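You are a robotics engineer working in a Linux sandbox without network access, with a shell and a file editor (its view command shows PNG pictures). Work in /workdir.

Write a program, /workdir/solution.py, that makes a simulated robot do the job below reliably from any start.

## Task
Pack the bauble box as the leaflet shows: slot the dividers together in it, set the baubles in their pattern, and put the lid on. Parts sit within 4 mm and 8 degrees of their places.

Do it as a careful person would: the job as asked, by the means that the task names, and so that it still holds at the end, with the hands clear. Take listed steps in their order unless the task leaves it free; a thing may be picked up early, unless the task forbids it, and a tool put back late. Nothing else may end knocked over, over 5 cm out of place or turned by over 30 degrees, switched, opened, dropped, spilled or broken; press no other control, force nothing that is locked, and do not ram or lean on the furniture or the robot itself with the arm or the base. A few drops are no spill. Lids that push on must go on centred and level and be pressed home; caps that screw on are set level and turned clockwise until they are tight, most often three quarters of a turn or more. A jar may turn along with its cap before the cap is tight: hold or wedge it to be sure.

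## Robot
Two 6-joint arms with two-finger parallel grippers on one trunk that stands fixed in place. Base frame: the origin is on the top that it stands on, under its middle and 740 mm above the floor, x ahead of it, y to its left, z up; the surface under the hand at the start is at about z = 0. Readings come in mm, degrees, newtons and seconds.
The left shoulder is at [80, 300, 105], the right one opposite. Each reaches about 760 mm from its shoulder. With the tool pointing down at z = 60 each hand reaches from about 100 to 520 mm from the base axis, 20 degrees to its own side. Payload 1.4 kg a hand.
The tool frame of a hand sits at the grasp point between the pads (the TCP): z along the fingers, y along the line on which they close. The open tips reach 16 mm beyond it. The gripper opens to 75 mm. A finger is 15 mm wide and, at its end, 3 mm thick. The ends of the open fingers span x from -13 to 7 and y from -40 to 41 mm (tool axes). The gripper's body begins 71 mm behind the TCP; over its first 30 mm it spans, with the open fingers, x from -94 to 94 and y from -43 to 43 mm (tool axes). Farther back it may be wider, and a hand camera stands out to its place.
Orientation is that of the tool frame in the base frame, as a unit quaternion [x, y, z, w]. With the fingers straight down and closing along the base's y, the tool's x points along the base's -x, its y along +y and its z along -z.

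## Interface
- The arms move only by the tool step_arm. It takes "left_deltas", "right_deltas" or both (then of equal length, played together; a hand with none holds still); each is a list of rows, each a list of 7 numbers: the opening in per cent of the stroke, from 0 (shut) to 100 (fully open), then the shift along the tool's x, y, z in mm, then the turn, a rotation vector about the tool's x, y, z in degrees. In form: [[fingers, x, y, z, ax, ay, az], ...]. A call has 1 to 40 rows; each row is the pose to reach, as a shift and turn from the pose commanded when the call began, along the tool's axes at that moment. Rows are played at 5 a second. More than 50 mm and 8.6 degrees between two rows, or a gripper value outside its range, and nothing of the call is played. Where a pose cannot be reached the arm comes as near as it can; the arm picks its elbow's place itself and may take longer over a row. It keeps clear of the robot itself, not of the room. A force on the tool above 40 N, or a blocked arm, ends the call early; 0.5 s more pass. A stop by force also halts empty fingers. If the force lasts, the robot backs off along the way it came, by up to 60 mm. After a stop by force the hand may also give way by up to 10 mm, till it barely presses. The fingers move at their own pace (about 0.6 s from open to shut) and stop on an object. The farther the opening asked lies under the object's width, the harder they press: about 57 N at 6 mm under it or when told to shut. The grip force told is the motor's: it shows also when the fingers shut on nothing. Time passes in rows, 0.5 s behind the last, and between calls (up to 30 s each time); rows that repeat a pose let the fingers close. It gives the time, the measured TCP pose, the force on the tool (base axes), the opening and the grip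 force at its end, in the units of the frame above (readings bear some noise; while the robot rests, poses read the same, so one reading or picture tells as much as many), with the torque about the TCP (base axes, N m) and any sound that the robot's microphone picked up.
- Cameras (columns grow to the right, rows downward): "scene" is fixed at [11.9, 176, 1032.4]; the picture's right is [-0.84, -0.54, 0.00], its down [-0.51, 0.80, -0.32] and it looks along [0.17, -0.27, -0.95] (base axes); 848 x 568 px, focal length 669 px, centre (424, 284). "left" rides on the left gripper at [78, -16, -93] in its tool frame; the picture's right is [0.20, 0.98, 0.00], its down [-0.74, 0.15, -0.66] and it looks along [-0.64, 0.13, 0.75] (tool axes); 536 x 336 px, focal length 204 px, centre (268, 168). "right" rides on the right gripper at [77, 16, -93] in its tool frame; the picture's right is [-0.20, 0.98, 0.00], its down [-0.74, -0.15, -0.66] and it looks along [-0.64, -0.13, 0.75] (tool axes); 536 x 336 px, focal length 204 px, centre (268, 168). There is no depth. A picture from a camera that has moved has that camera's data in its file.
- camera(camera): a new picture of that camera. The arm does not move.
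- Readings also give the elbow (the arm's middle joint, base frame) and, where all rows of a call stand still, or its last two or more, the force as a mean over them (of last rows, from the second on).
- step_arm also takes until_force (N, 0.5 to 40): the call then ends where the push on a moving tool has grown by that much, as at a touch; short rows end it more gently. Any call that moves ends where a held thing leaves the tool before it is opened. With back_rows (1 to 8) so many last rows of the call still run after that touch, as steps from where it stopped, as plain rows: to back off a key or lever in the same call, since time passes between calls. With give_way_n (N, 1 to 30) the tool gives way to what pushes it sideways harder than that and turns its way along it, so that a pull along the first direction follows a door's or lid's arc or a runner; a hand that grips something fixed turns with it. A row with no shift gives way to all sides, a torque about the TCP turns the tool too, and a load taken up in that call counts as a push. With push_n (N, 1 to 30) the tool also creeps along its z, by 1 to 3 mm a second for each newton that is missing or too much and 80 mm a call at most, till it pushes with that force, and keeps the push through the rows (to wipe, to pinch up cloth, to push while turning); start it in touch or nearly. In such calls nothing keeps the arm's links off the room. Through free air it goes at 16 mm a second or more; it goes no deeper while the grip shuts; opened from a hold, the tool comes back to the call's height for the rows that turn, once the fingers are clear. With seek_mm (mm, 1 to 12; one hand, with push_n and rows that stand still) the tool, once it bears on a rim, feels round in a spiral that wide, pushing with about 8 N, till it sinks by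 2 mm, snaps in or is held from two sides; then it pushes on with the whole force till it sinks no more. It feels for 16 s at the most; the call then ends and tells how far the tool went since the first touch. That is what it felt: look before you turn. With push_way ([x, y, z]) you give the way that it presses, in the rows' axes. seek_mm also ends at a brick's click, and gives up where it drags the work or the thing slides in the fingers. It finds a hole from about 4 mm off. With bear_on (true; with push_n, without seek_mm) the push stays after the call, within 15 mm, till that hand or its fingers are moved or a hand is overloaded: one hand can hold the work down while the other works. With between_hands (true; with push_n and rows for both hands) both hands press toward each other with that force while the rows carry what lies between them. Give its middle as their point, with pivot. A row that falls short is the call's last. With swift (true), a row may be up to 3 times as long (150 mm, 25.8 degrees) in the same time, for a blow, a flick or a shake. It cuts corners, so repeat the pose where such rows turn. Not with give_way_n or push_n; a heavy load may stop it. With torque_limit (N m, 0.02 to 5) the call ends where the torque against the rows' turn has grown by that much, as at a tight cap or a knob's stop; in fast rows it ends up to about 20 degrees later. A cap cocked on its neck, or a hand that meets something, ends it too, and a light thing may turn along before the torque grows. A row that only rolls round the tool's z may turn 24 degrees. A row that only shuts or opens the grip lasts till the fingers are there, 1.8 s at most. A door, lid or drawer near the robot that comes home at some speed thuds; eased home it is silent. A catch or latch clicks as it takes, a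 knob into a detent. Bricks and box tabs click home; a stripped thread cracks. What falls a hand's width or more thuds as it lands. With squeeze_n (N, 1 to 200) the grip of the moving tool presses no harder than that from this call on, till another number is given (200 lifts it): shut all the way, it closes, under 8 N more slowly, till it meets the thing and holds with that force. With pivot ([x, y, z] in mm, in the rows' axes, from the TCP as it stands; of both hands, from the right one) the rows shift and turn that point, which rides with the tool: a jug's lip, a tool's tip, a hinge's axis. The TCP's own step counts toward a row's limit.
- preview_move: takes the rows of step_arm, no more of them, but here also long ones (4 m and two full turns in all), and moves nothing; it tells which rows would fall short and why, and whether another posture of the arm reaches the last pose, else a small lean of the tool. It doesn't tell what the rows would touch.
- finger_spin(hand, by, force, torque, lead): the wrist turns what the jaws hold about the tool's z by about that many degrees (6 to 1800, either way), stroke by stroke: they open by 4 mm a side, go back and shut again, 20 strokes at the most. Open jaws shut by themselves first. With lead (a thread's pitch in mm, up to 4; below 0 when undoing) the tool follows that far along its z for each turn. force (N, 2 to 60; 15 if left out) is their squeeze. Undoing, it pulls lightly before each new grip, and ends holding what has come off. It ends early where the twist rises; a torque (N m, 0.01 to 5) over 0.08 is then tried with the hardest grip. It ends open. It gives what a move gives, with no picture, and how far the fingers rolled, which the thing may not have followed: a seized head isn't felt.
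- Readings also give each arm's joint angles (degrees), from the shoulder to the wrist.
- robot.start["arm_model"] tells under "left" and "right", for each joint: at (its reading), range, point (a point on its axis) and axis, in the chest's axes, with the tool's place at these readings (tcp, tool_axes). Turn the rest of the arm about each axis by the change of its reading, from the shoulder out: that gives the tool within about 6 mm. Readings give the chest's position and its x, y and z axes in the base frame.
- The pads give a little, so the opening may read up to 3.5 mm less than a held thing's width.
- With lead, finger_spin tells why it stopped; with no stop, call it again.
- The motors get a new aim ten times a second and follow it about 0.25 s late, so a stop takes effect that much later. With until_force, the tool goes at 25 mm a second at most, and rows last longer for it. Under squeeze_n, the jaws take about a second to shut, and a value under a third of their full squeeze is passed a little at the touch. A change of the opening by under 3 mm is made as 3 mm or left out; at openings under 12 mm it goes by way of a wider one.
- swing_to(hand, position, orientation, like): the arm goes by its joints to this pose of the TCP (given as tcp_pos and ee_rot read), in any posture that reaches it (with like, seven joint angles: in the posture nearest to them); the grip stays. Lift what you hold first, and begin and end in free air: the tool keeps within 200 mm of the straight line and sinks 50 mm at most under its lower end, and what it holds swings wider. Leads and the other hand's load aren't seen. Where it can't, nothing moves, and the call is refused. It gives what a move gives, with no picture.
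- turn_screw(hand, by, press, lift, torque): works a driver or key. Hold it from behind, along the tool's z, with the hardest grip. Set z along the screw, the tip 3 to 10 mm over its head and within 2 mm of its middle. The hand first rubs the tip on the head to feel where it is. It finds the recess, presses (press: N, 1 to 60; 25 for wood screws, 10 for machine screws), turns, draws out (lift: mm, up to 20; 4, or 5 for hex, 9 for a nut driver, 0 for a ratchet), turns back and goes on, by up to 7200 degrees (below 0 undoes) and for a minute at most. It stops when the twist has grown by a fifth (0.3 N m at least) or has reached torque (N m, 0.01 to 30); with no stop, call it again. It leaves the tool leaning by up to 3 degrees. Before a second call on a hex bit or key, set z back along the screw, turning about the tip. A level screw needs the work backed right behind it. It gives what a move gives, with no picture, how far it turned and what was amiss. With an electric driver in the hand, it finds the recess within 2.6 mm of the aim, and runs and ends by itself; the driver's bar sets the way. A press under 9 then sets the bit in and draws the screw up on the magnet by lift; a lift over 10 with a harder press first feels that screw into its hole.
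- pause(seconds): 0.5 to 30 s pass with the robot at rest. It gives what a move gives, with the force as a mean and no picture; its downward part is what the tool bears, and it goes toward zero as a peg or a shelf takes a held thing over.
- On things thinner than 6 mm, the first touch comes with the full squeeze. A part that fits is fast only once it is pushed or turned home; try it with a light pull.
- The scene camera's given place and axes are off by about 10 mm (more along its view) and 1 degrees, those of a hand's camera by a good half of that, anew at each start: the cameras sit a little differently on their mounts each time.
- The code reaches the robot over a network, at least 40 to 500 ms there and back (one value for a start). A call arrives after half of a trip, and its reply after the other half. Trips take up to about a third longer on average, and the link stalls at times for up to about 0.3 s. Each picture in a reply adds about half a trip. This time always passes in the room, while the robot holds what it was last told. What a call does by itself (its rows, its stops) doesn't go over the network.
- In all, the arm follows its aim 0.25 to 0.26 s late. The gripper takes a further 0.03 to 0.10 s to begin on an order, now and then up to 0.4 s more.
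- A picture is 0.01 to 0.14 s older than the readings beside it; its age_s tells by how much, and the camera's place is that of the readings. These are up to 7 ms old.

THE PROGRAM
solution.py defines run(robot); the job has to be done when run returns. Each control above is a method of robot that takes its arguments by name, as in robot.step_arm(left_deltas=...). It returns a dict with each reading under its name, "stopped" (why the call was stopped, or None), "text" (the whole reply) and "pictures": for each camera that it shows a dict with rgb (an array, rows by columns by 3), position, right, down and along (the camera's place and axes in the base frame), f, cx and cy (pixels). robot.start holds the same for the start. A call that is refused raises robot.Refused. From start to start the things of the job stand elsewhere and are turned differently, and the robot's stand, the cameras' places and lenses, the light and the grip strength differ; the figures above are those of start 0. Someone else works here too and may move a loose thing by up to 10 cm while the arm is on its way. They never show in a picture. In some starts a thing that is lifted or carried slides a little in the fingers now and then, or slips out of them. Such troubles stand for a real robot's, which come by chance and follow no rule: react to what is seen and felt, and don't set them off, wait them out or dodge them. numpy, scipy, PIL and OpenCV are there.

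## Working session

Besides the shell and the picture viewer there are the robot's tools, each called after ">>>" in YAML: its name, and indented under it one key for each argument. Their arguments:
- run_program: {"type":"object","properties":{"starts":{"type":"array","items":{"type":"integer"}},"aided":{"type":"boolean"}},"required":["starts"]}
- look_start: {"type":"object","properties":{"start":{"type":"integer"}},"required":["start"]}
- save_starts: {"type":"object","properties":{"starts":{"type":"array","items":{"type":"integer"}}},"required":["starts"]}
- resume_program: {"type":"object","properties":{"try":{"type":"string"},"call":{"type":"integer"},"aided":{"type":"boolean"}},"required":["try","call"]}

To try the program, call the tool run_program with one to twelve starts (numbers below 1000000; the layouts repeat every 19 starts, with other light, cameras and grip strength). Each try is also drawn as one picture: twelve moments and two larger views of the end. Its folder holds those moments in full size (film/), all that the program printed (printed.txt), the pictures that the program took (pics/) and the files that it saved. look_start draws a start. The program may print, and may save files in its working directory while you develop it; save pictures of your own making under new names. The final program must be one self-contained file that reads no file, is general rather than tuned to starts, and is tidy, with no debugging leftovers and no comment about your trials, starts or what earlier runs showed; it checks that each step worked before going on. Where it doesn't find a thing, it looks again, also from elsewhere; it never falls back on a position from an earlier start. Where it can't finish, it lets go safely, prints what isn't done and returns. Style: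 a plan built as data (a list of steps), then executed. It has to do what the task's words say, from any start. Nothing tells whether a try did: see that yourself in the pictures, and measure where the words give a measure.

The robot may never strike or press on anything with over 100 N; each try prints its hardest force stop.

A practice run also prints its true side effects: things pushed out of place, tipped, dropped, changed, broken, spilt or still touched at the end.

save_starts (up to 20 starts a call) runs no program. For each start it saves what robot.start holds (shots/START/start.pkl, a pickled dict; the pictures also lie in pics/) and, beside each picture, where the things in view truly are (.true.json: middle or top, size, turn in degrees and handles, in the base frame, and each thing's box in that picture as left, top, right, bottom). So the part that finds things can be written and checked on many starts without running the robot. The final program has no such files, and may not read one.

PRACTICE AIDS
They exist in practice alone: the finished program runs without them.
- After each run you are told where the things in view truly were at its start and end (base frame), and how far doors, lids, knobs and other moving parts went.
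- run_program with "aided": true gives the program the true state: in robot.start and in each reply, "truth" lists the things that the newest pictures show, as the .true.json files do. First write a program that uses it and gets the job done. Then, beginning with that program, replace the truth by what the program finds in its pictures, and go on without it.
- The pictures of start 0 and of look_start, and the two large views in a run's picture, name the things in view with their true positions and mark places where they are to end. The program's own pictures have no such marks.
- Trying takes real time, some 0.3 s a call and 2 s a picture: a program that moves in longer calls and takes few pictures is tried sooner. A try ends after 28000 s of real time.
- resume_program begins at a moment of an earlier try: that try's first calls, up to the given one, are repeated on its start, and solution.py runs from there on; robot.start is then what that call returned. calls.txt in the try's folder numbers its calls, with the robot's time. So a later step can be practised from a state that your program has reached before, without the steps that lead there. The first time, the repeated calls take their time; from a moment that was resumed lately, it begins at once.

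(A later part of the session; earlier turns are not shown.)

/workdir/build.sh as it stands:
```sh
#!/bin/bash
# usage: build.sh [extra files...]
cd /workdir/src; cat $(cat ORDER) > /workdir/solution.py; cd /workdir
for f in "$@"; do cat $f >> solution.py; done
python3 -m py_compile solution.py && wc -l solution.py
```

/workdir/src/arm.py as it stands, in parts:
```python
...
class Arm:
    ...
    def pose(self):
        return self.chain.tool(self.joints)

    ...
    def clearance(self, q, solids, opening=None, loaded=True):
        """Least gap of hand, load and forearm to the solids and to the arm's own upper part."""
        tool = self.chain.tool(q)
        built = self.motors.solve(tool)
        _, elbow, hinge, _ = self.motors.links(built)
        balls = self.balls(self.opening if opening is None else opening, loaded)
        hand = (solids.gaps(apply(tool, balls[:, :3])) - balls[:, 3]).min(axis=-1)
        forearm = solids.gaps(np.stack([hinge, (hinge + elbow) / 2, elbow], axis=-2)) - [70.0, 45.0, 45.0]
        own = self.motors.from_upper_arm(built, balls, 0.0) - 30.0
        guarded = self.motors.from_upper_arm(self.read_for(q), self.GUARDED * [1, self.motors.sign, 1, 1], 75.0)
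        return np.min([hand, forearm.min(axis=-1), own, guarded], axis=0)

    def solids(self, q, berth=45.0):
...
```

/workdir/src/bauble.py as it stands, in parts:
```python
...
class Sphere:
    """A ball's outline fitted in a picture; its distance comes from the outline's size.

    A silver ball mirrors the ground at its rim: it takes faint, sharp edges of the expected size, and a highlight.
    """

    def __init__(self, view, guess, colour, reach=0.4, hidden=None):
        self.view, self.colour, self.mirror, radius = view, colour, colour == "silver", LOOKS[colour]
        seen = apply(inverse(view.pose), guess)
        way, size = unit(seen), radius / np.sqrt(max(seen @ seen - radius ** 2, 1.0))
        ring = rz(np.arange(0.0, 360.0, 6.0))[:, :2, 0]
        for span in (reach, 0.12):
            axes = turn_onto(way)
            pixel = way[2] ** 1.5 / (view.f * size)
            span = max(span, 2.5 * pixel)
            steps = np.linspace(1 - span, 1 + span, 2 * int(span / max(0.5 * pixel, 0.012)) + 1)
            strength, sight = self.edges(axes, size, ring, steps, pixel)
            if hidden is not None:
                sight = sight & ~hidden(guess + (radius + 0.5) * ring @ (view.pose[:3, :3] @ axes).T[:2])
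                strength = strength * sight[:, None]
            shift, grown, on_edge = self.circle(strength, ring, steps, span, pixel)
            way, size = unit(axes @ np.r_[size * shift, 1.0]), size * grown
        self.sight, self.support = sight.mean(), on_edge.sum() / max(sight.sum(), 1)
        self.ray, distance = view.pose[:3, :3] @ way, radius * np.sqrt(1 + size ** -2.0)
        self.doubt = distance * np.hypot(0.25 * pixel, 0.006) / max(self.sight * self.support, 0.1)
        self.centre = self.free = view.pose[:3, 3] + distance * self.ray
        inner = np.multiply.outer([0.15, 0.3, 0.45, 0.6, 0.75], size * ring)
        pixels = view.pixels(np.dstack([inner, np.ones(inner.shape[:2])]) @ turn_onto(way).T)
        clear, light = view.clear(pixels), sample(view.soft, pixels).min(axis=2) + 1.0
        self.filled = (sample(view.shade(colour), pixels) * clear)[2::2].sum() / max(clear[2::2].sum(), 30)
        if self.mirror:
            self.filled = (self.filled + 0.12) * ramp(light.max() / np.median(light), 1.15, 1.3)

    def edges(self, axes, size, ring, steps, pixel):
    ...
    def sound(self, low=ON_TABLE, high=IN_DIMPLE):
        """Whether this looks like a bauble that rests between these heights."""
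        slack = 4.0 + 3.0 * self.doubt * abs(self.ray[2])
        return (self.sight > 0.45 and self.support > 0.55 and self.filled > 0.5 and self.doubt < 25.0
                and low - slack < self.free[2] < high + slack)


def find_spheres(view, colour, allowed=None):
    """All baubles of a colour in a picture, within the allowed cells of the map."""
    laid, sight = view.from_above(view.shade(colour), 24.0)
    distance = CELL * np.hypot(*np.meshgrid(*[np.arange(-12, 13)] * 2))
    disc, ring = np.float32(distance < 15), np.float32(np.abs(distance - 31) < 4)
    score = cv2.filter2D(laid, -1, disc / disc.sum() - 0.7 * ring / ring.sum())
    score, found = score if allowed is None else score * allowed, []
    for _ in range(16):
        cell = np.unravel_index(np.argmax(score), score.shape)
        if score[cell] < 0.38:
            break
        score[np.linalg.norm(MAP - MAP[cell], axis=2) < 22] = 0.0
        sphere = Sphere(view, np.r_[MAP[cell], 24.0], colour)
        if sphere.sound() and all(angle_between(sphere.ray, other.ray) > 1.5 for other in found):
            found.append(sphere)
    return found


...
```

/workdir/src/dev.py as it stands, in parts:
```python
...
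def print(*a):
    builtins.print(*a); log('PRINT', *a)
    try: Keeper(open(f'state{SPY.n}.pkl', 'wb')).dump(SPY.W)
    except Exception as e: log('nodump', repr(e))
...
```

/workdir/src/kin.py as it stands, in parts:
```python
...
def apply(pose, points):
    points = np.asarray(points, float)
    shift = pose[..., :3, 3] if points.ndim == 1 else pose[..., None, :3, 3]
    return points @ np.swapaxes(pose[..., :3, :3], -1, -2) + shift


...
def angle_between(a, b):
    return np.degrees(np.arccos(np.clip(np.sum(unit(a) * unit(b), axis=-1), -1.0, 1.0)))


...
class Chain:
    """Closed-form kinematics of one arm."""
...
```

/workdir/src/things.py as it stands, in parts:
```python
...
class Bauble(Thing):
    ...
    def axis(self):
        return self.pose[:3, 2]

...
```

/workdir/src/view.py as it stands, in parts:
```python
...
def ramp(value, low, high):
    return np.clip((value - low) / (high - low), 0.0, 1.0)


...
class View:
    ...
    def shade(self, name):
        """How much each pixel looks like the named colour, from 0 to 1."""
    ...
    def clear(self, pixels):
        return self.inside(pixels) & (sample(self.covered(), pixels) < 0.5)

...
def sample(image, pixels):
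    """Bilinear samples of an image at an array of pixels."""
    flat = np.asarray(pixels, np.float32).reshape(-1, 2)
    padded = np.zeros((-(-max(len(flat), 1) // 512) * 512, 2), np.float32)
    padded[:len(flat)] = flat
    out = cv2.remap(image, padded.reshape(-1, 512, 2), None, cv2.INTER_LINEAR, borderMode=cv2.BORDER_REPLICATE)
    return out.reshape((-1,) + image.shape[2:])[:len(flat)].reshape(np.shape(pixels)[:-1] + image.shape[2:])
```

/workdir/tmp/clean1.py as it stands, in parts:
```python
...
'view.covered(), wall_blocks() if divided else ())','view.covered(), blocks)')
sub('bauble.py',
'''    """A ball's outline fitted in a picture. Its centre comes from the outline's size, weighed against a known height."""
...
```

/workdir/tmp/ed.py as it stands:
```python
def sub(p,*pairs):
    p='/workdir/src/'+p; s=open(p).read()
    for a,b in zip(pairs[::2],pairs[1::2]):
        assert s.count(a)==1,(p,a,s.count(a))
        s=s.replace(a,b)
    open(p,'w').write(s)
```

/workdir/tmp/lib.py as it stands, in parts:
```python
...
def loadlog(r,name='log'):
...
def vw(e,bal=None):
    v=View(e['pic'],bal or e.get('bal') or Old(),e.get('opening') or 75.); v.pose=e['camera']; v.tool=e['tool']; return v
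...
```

View /workdir/tmp/s.png

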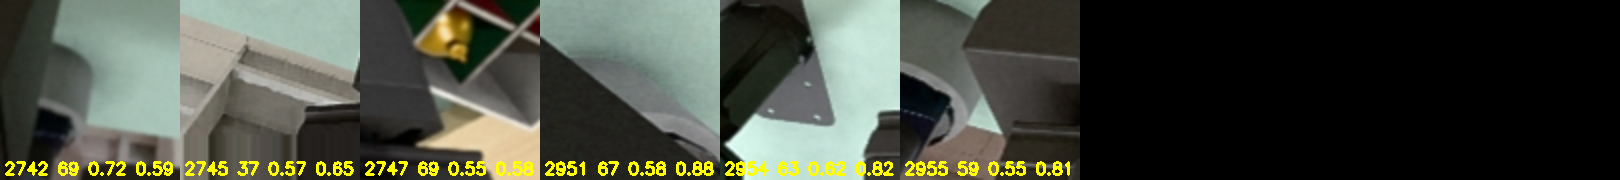

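```bash
cd /workdir/tmp && python3 - <<'E'
from ed import sub
sub('bauble.py','''        clear, light = view.clear(pixels), sample(view.soft, pixels).min(axis=2) + 1.0
        self.filled = (sample(view.shade(colour), pixels) * clear)[2::2].sum() / max(clear[2::2].sum(), 30)
        if self.mirror:
            self.filled = (self.filled + 0.12) * ramp(light.max() / np.median(light), 1.15, 1.3)
''','''        clear, light = view.clear(pixels), sample(view.soft, pixels).min(axis=2)
        self.filled = (sample(view.shade(colour), pixels) * clear)[2::2].sum() / max(clear[2::2].sum(), 30)
        self.filled += 0.12 * self.mirror
        self.dull = self.mirror and (light * clear).max() < 1.22 * max(np.median(light), 0.76 * view.level)
''','''        if sphere.sound() and all(angle_between(sphere.ray, other.ray) > 1.5 for other in found):
''','''        if sphere.sound() and not sphere.dull and all(angle_between(sphere.ray, other.ray) > 1.5 for other in found):
''','''    A silver ball mirrors the ground at its rim: it takes faint, sharp edges of the expected size, and a highlight.
''','''    A silver ball mirrors the ground at its rim, so faint, sharp edges of the expected size count for it.
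''')
E
python3 t109.py; cat > t111.py <<'E'
# held silver: old vs new fit
from lib import *
import lib
new=lib.Sphere; G=dict(lib.__dict__); exec(open('bauble_old.py').read(),G); old=G['Sphere']
R=[]
for d in sorted(glob.glob('/workdir/runs/2[79][0-9][0-9]_l')):
    run=int(d.split("/")[-1][:4]); log=loadlog(run)
    for k,e in enumerate(log):
        if k<10 or (e['held'] and 'silver' in e['held'][0]): v=vw(e)
        if not (e['held'] and 'silver' in e['held'][0]): continue
        c=apply(e['tool'],e['held'][1][:3,3]); a,b=old(v,c,'silver',.3),new(v,c,'silver',.3); dist=np.linalg.norm(c-v.pose[:3,3])
        R.append((run,k,e['opening'],dist*np.radians(angle_between(a.ray,b.ray)),(a.free-c)@a.ray,(b.free-c)@b.ray,a.support,b.support,a.filled,b.filled,dist*np.radians(angle_between(a.ray,c-v.pose[:3,3])),dist*np.radians(angle_between(b.ray,c-v.pose[:3,3]))))
R=np.array(R); print(len(R)); print(np.percentile(R,[2,10,50,90,98],axis=0)); print(R[R[:,3]>1])
E
python3 t111.py
```

```text
false 2 hit 94 of 98
64
[[2738.26   35.      7.43    0.01  -11.76   -7.03    0.42    0.64    0.4     0.51    0.07    0.05]
 [2741.     35.3     7.7     0.02   -4.84   -3.9     0.62    0.79    0.49    0.61    0.09    0.11]
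 [2747.5    40.      7.8     0.03   -1.91   -1.88    0.83    0.9     0.65    0.78    0.81    0.77]
 [2961.     54.     36.6     0.77    1.01    1.18    0.94    0.99    0.94    1.06    2.55    2.52]
 [2970.66   67.44   39.22    4.42    5.98    3.21    0.98    1.02    0.96    1.08    5.29    4.95]]
[[2745.     42.     40.      3.3    18.78   -4.28    1.      0.77    0.63    0.78    2.53    1.9 ]
 [2745.     54.     36.      1.17  -13.83   -7.61    0.59    0.91    0.59    0.72    2.17    1.08]
 [2745.     62.      8.      1.15   -3.01    0.94    0.37    0.63    0.37    0.49    5.25    4.58]
 [2950.     39.     36.7     4.81  -12.27   -1.97    0.94    0.41    0.65    0.91    1.68    5.08]
 [2950.     44.     36.5     5.82   -9.74   -2.53    0.32    0.75    0.9     0.99    5.3     0.53]]
```

```bash
cd /workdir/tmp && python3 - <<'E'
from ed import sub
sub('arm.py','''        """Least gap of hand, load and forearm to the solids and to the arm's own upper part."""
''','''        """Least gap of hand, load and forearm to the solids and the arm's upper part, and of the wrist to its axis."""
''','''        return np.min([hand, forearm.min(axis=-1), own, guarded], axis=0)
''','''        wrist = np.linalg.norm((apply(tool, Chain.WRIST_IN_TOOL) - self.chain.base)[..., :2], axis=-1) - 35.0
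        return np.min([hand, forearm.min(axis=-1), own, guarded, wrist], axis=0)
''')
E
grep -n "#4[2-9][0-9] \|#50[0-9] " ../runs/029_start53/dev.txt | cut -c1-180; cat ../src/plan.py
```

```text
197: 619.9 #420 p91      down [ 0.2 -0.1  0.2]
198: 623.0 #422 p91   put_down None
199: 623.0 #422 p91   relay True
200: 624.8 #424 p92     refit True [240.4 -48.2  29.8] | est-true [-1.3 -0.4 -0.5] tilt 27/27 raw 27 ev 2.53 1.00 0.93 0.83
201: 624.8 #424 p92   inspect the red bauble True [240.4 -48.2  29.8] | est-true [-1.3 -0.4 -0.5] tilt 27/27
202: 630.8 #426 p93     refit True [242.1 -47.4  29.6] | est-true [ 0.4  0.5 -0.7] tilt 27/27 raw 27 ev 5.24 1.00 1.00 0.86
203: 636.6 #431 p93      down [ 0.1 -0.2 -0.7]
204: 638.6 #434 p94     held open 36.6 [-0.6 -0.6  7.2] | est-true [0.5 0.2 0.4] tilt 27/28 
205: 640.8 #435 p94   pick None right the red bauble cost 6 rel 12 open 36.6 [ 56.3   3.  108.3  55.2  88.   -3.6]
206: 642.6 #437 p95     held open 36.6 [-0.7 -0.3  7.1] | est-true [-1.2 -1.2 -0.3] tilt 2/4 
207: 645.9 #439 p95      down [0.  0.9 1. ]
208: 649.0 #441 p95   put_down None
209: 649.0 #441 p95   relay True
210: 651.0 #443 p96     refit True [241.3 -48.6  29.9] | est-true [-1.3 -1.8 -0.4] tilt 27/28 raw 27 ev 2.55 1.00 0.97 0.83
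211: 651.0 #443 p96   inspect the red bauble True [241.3 -48.6  29.9] | est-true [-1.3 -1.8 -0.4] tilt 27/28
212: 651.0 #443 p96 STEP red bauble in the third corner EXC
213: 651.0 #443 p96 PRINT red bauble in the third corner: no hand can take the red bauble to its place
214: 656.4 #444 p96   recover None
215: 658.7 #446 p97     refit True [ 398.9 -271.1   17.6] | est-true [-0.2  0.5 -1.1] tilt 125/119 raw 125 ev 0.02 1.00 1.00 0.98
216: 664.4 #448 p98     refit True [ 399.1 -274.2   17.2] | est-true [-0.2 -2.8 -1.2] tilt 118/119 raw 118 ev 1.11 1.00 0.90 0.99
217: 667.0 #450 p99     refit True [ 399.5 -271.6   17.7] | est-true [ 0.2 -0.3 -0.7] tilt 118/119 raw 118 ev 1.93 1.00 0.95 1.00
218: 667.0 #450 p99   inspect the red bauble True [ 399.5 -271.6   17.7] | est-true [ 0.2 -0.3 -0.7] tilt 118/119
219: 672.3 #452 p100     dimple [ 304.6 -109.    30. ] [ 302.6 -113.    30. ]
220: 679.0 #455 p101     refit True [ 399.1 -271.8   17.5] | est-true [-0.2 -0.4 -0.9] tilt 118/119 raw 118 ev 2.04 1.00 1.00 1.00
221: 682.6 #457 p101      down [-0.6 -0.1 -0.8]
222: 684.6 #460 p102     held open 36.3 [0.6 0.3 8.6] | est-true [ 0.8 -0.4 -0.9] tilt 118/119 
223: 687.0 #461 p102   pick None right the red bauble cost 46 rel 78 open 36.3 [-20.4  24.8  99.8  73.6  53.5  64.3]
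224: 691.8 #463 p103     held open 36.3 [ 0.6 -0.1  8.3] | est-true [ 0.  -0.1  1.1] tilt 24/25 
225: 696.8 #467 p103      down [0.9 1.2 1.6]
226: 700.0 #469 p103   put_down None
227: 700.0 #469 p103   relay True
228: 703.7 #471 p104     refit True [ 303.  -109.6   29.8] | est-true [-0.7  0.3 -0.6] tilt 31/31 raw 31 ev 2.50 1.00 0.90 0.81
229: 703.7 #471 p104   inspect the red bauble True [ 303.  -109.6   29.8] | est-true [-0.7  0.3 -0.6] tilt 31/31
230: 707.8 #473 p105     dimple [307.7 -45.1  30. ] [304.7 -48.1  30. ]
231: 710.4 #475 p106     refit True [ 302.8 -110.6   29.7] | est-true [-1.1 -0.7 -0.7] tilt 30/31 raw 30 ev 4.42 1.00 0.90 0.94
232: 715.3 #479 p106      down [ 0.9 -0.1  0.1]
233: 717.6 #483 p107     held open 35.9 [ 0.4 -0.3  8.1] | est-true [-0.3  0.1 -0.1] tilt 30/31 
234: 719.8 #484 p107   pick None right the red bauble cost 6 rel 21 open 35.9 [39.8 25.9 83.3 82.5 89.3 -0.5]
235: 722.0 #486 p108     held open 35.9 [-0.4 -0.7  7.8] | est-true [0.8 0.2 1.5] tilt 1/1 
236: 725.3 #488 p108      down [-0.3  0.4  0.4]
237: 727.9 #490 p108   put_down None
238: 727.9 #490 p108   relay True
239: 730.5 #492 p109     refit True [303.5 -49.4  29.8] | est-true [-0.5 -0.4 -0.2] tilt 0/2 raw 4 ev 3.15 1.00 1.00 0.90
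240: 730.5 #492 p109   inspect the red bauble True [303.5 -49.4  29.8] | est-true [-0.5 -0.4 -0.2] tilt 0/2
241: 740.4 #495 p110     refit True [305.6 -47.9  29.8] | est-true [ 1.6  1.1 -0.2] tilt 0/2 raw 3 ev 4.70 1.00 0.92 0.90
242: 743.7 #497 p110      down [-0.3 -0.2  0.5]
243: 745.8 #500 p111     held open 7.8 [ 4.7  0.5 35.6] | est-true [2.2 0.2 0.8] tilt 0/1 
244: 747.9 #501 p111   pick None left the red bauble cost 1 rel 15 open 7.8 [55.9 29.6 67.5 68.7 88.5 -3.9]
245: 750.4 #503 p112     held open 7.8 [ 6.1 -0.1 36.2] | est-true [ 0.8  1.4 -0.8] tilt 0/1 
246: 750.4 #503 p112     box [371.2 132.7  -0.3] yaw 8.8 tilt 0.1 lanes 1.7 ([370.0, 131.0, 27.0], -171.0)
247: 750.4 #503 p112   over True [41.2 11.8 90.9 65.2 97.2 29.3]
248: 756.4 #508 p112      down [-0.1  0.1 -1.1]


# Choosing postures.

ALL_BELOW = 64.0


def viewpoints(arm, target, solids, distances, rays, leans=(-20, 0, 20)):
    """Joint angles from which the camera has the target in view, with the way and the distance that it looks."""
    bearing = bearing_of(target - arm.chain.base)
    turn, pitch, lean, distance, ray = grid(range(-120, 121, 20), range(-20, 41, 10), leans, distances, rays)
    axes = hand_turn(bearing + turn, pitch, lean)
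    sight = np.c_[-np.sin(np.radians(ray)), 0 * ray, np.cos(np.radians(ray))]
    reach = arm.mount[:3, 3] + distance[:, None] * sight
    q = arm.chain.solve(frame(axes, target - (axes @ reach[..., None])[..., 0]))
    sight = (axes @ sight[..., None])[..., 0]
    keep = (arm.margin(q) > 3.0) & (q[:, 1] > -40.0) & (angle_between(sight, -UP) < 62.0)
    if keep.any():
        keep[keep] = arm.clearance(q[keep], solids) > 8.0
    return q[keep], sight[keep], distance[keep]


def travel(start, q):
    """About how many seconds the way between joint angles takes."""
    turns = np.abs(q - start)
    return np.maximum((turns / Arm.JOINT_PACE).max(axis=-1), (turns[..., 0] + turns[..., 5]) / 10) / 5


def effort(arm, poses, lifts, solids, opening):
    """The cost of working at each tool pose, coming down on it from so far above; infinite where that can't be done."""
    flat, lifts = poses.reshape(-1, 4, 4), np.broadcast_to(lifts, poses.shape[:-2]).ravel()
    q = np.array([arm.chain.solve(arm.above(flat, share * lifts)) for share in (0.0, 0.12, 0.25, 0.6, 1.0)])
    margin, cost = arm.margin(q).min(axis=0), np.full(len(flat), np.inf)
    keep = (margin > 1.5) & (flat[:, 2, 2] < -0.5) & (np.abs(flat[:, 2, 1]) < 0.5)
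    if keep.any():
        gap = arm.clearance(q[::2, keep], solids, opening, loaded=False).min(axis=0)
        strain = np.abs(q[0, keep, 4] - 90) / 15 + np.abs(q[0, keep, 5]) / 60 + 8 * ramp(-q[0, keep, 2], -70, -28) ** 2
        strain += 3 * ramp(np.linalg.norm((flat[keep, :3, 3] - arm.chain.base)[:, :2], axis=1), 400, 560)
        cost[keep] = np.where(gap > 0.0, 8 * ramp(-margin[keep], -10, 0) ** 2 + 20 * ramp(-gap, -7, 0) ** 2 + strain
                              + 12 * np.abs(flat[keep, 2, 1]), np.inf)
    return cost.reshape(poses.shape[:-2])
```

```bash
cd /workdir/tmp && (timeout 550 python3 t44.py "range(0,19,2)" 2>&1 | tail -25 | cut -c1-200); cd .. && ./build.sh src/dev.py && awk 'length>120 {print FILENAME": "FNR}' $(sed 's/^/src\//' src/ORDER | tr ' ' '\n' | sed 's/^\([a-z]*\.py\)/src\/\1/')
```

```text
2 [325. 198.] rL3 rL6 gL9 gL12 sL0 gL0 gL0 gL0 gL4 ~rL53 ~rR6 rL0 rL1 rL1 rL2 pL1 t 500 pics 93 cpu 7
4 [340. 195.] rL3 rL5 gL11 gL14 sL0 gL0 gL0 gL1 gL5 ~rR56 ~rL6 rL0 rL1 rL2 rL3 pL1 t 500 pics 94 cpu 9
6 [308. 183.] rL3 rL6 gL8 gL10 sL0 gL0 gL0 gL0 ~gR48 ~gR5 gL0 rL0 rL0 rL1 rL1 pL1 t 488 pics 93 cpu 9
8 [350. 145.] rL3 rL3 gL12 gR14 sL2 gL1 gL0 gL0 gR4 rL1 rL4 rL2 rR2 pL1 t 478 pics 83 cpu 5
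10 [291. 159.] ? rL2 rL2 gR9 
     <green divider in the second notches: no hand can take the green divider to its place> 
     <green divider in the second notches: no hand can take the green divider to its place> 
     <green divider in the second notches: no hand can take the green divider to its place> 
     <green divider in the second notches: no hand can take the green divider to its place> 
     <green divider in the second notches: no hand can take the green divider to its place> 
     <green divider in the second notches: no hand can take the green divider to its place> 
     <green divider in the second notches: no hand can take the green divider to its place> 
     <green divider in the second notches: no hand can take the green divider to its place> FAILED t 168 pics 26 cpu 2
12 [272. 119.] rL2 rL3 gR7 gR7 ~sR58 ~sR4 sL0 gL1 gL0 gL1 ~gR14 gR1 rL1 rL2 rR1 rR0 pL1 t 572 pics 99 cpu 10
14 [326. 212.] rL3 rL5 gL10 gL14 sL1 gL0 gL0 gL5 gL1 rL1 rL1 rL2 rL2 pL2 t 441 pics 83 cpu 5
16 [270. 130.] ? rL3 rL3 gR7 
     <green divider in the second notches: no hand can take the green divider to its place> 
     <green divider in the second notches: no hand can take the green divider to its place> 
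     <green divider in the second notches: no hand can take the green divider to its place> 
     <green divider in the second notches: no hand can take the green divider to its place> 
     <green divider in the second notches: no hand can take the green divider to its place> 
     <green divider in the second notches: no hand can take the green divider to its place> 
     <green divider in the second notches: no hand can take the green divider to its place> 
     <green divider in the second notches: no hand can take the green divider to its place> FAILED t 161 pics 26 cpu 2
18 [321. 178.] rL3 rL3 gL8 gL11 sL1 ~gL6 gL1 gL0 gL3 gL1 rL1 rL1 rL2 ~rR57 ~rR4 rL1 pL1 t 544 pics 100 cpu 11
2551 solution.py
```

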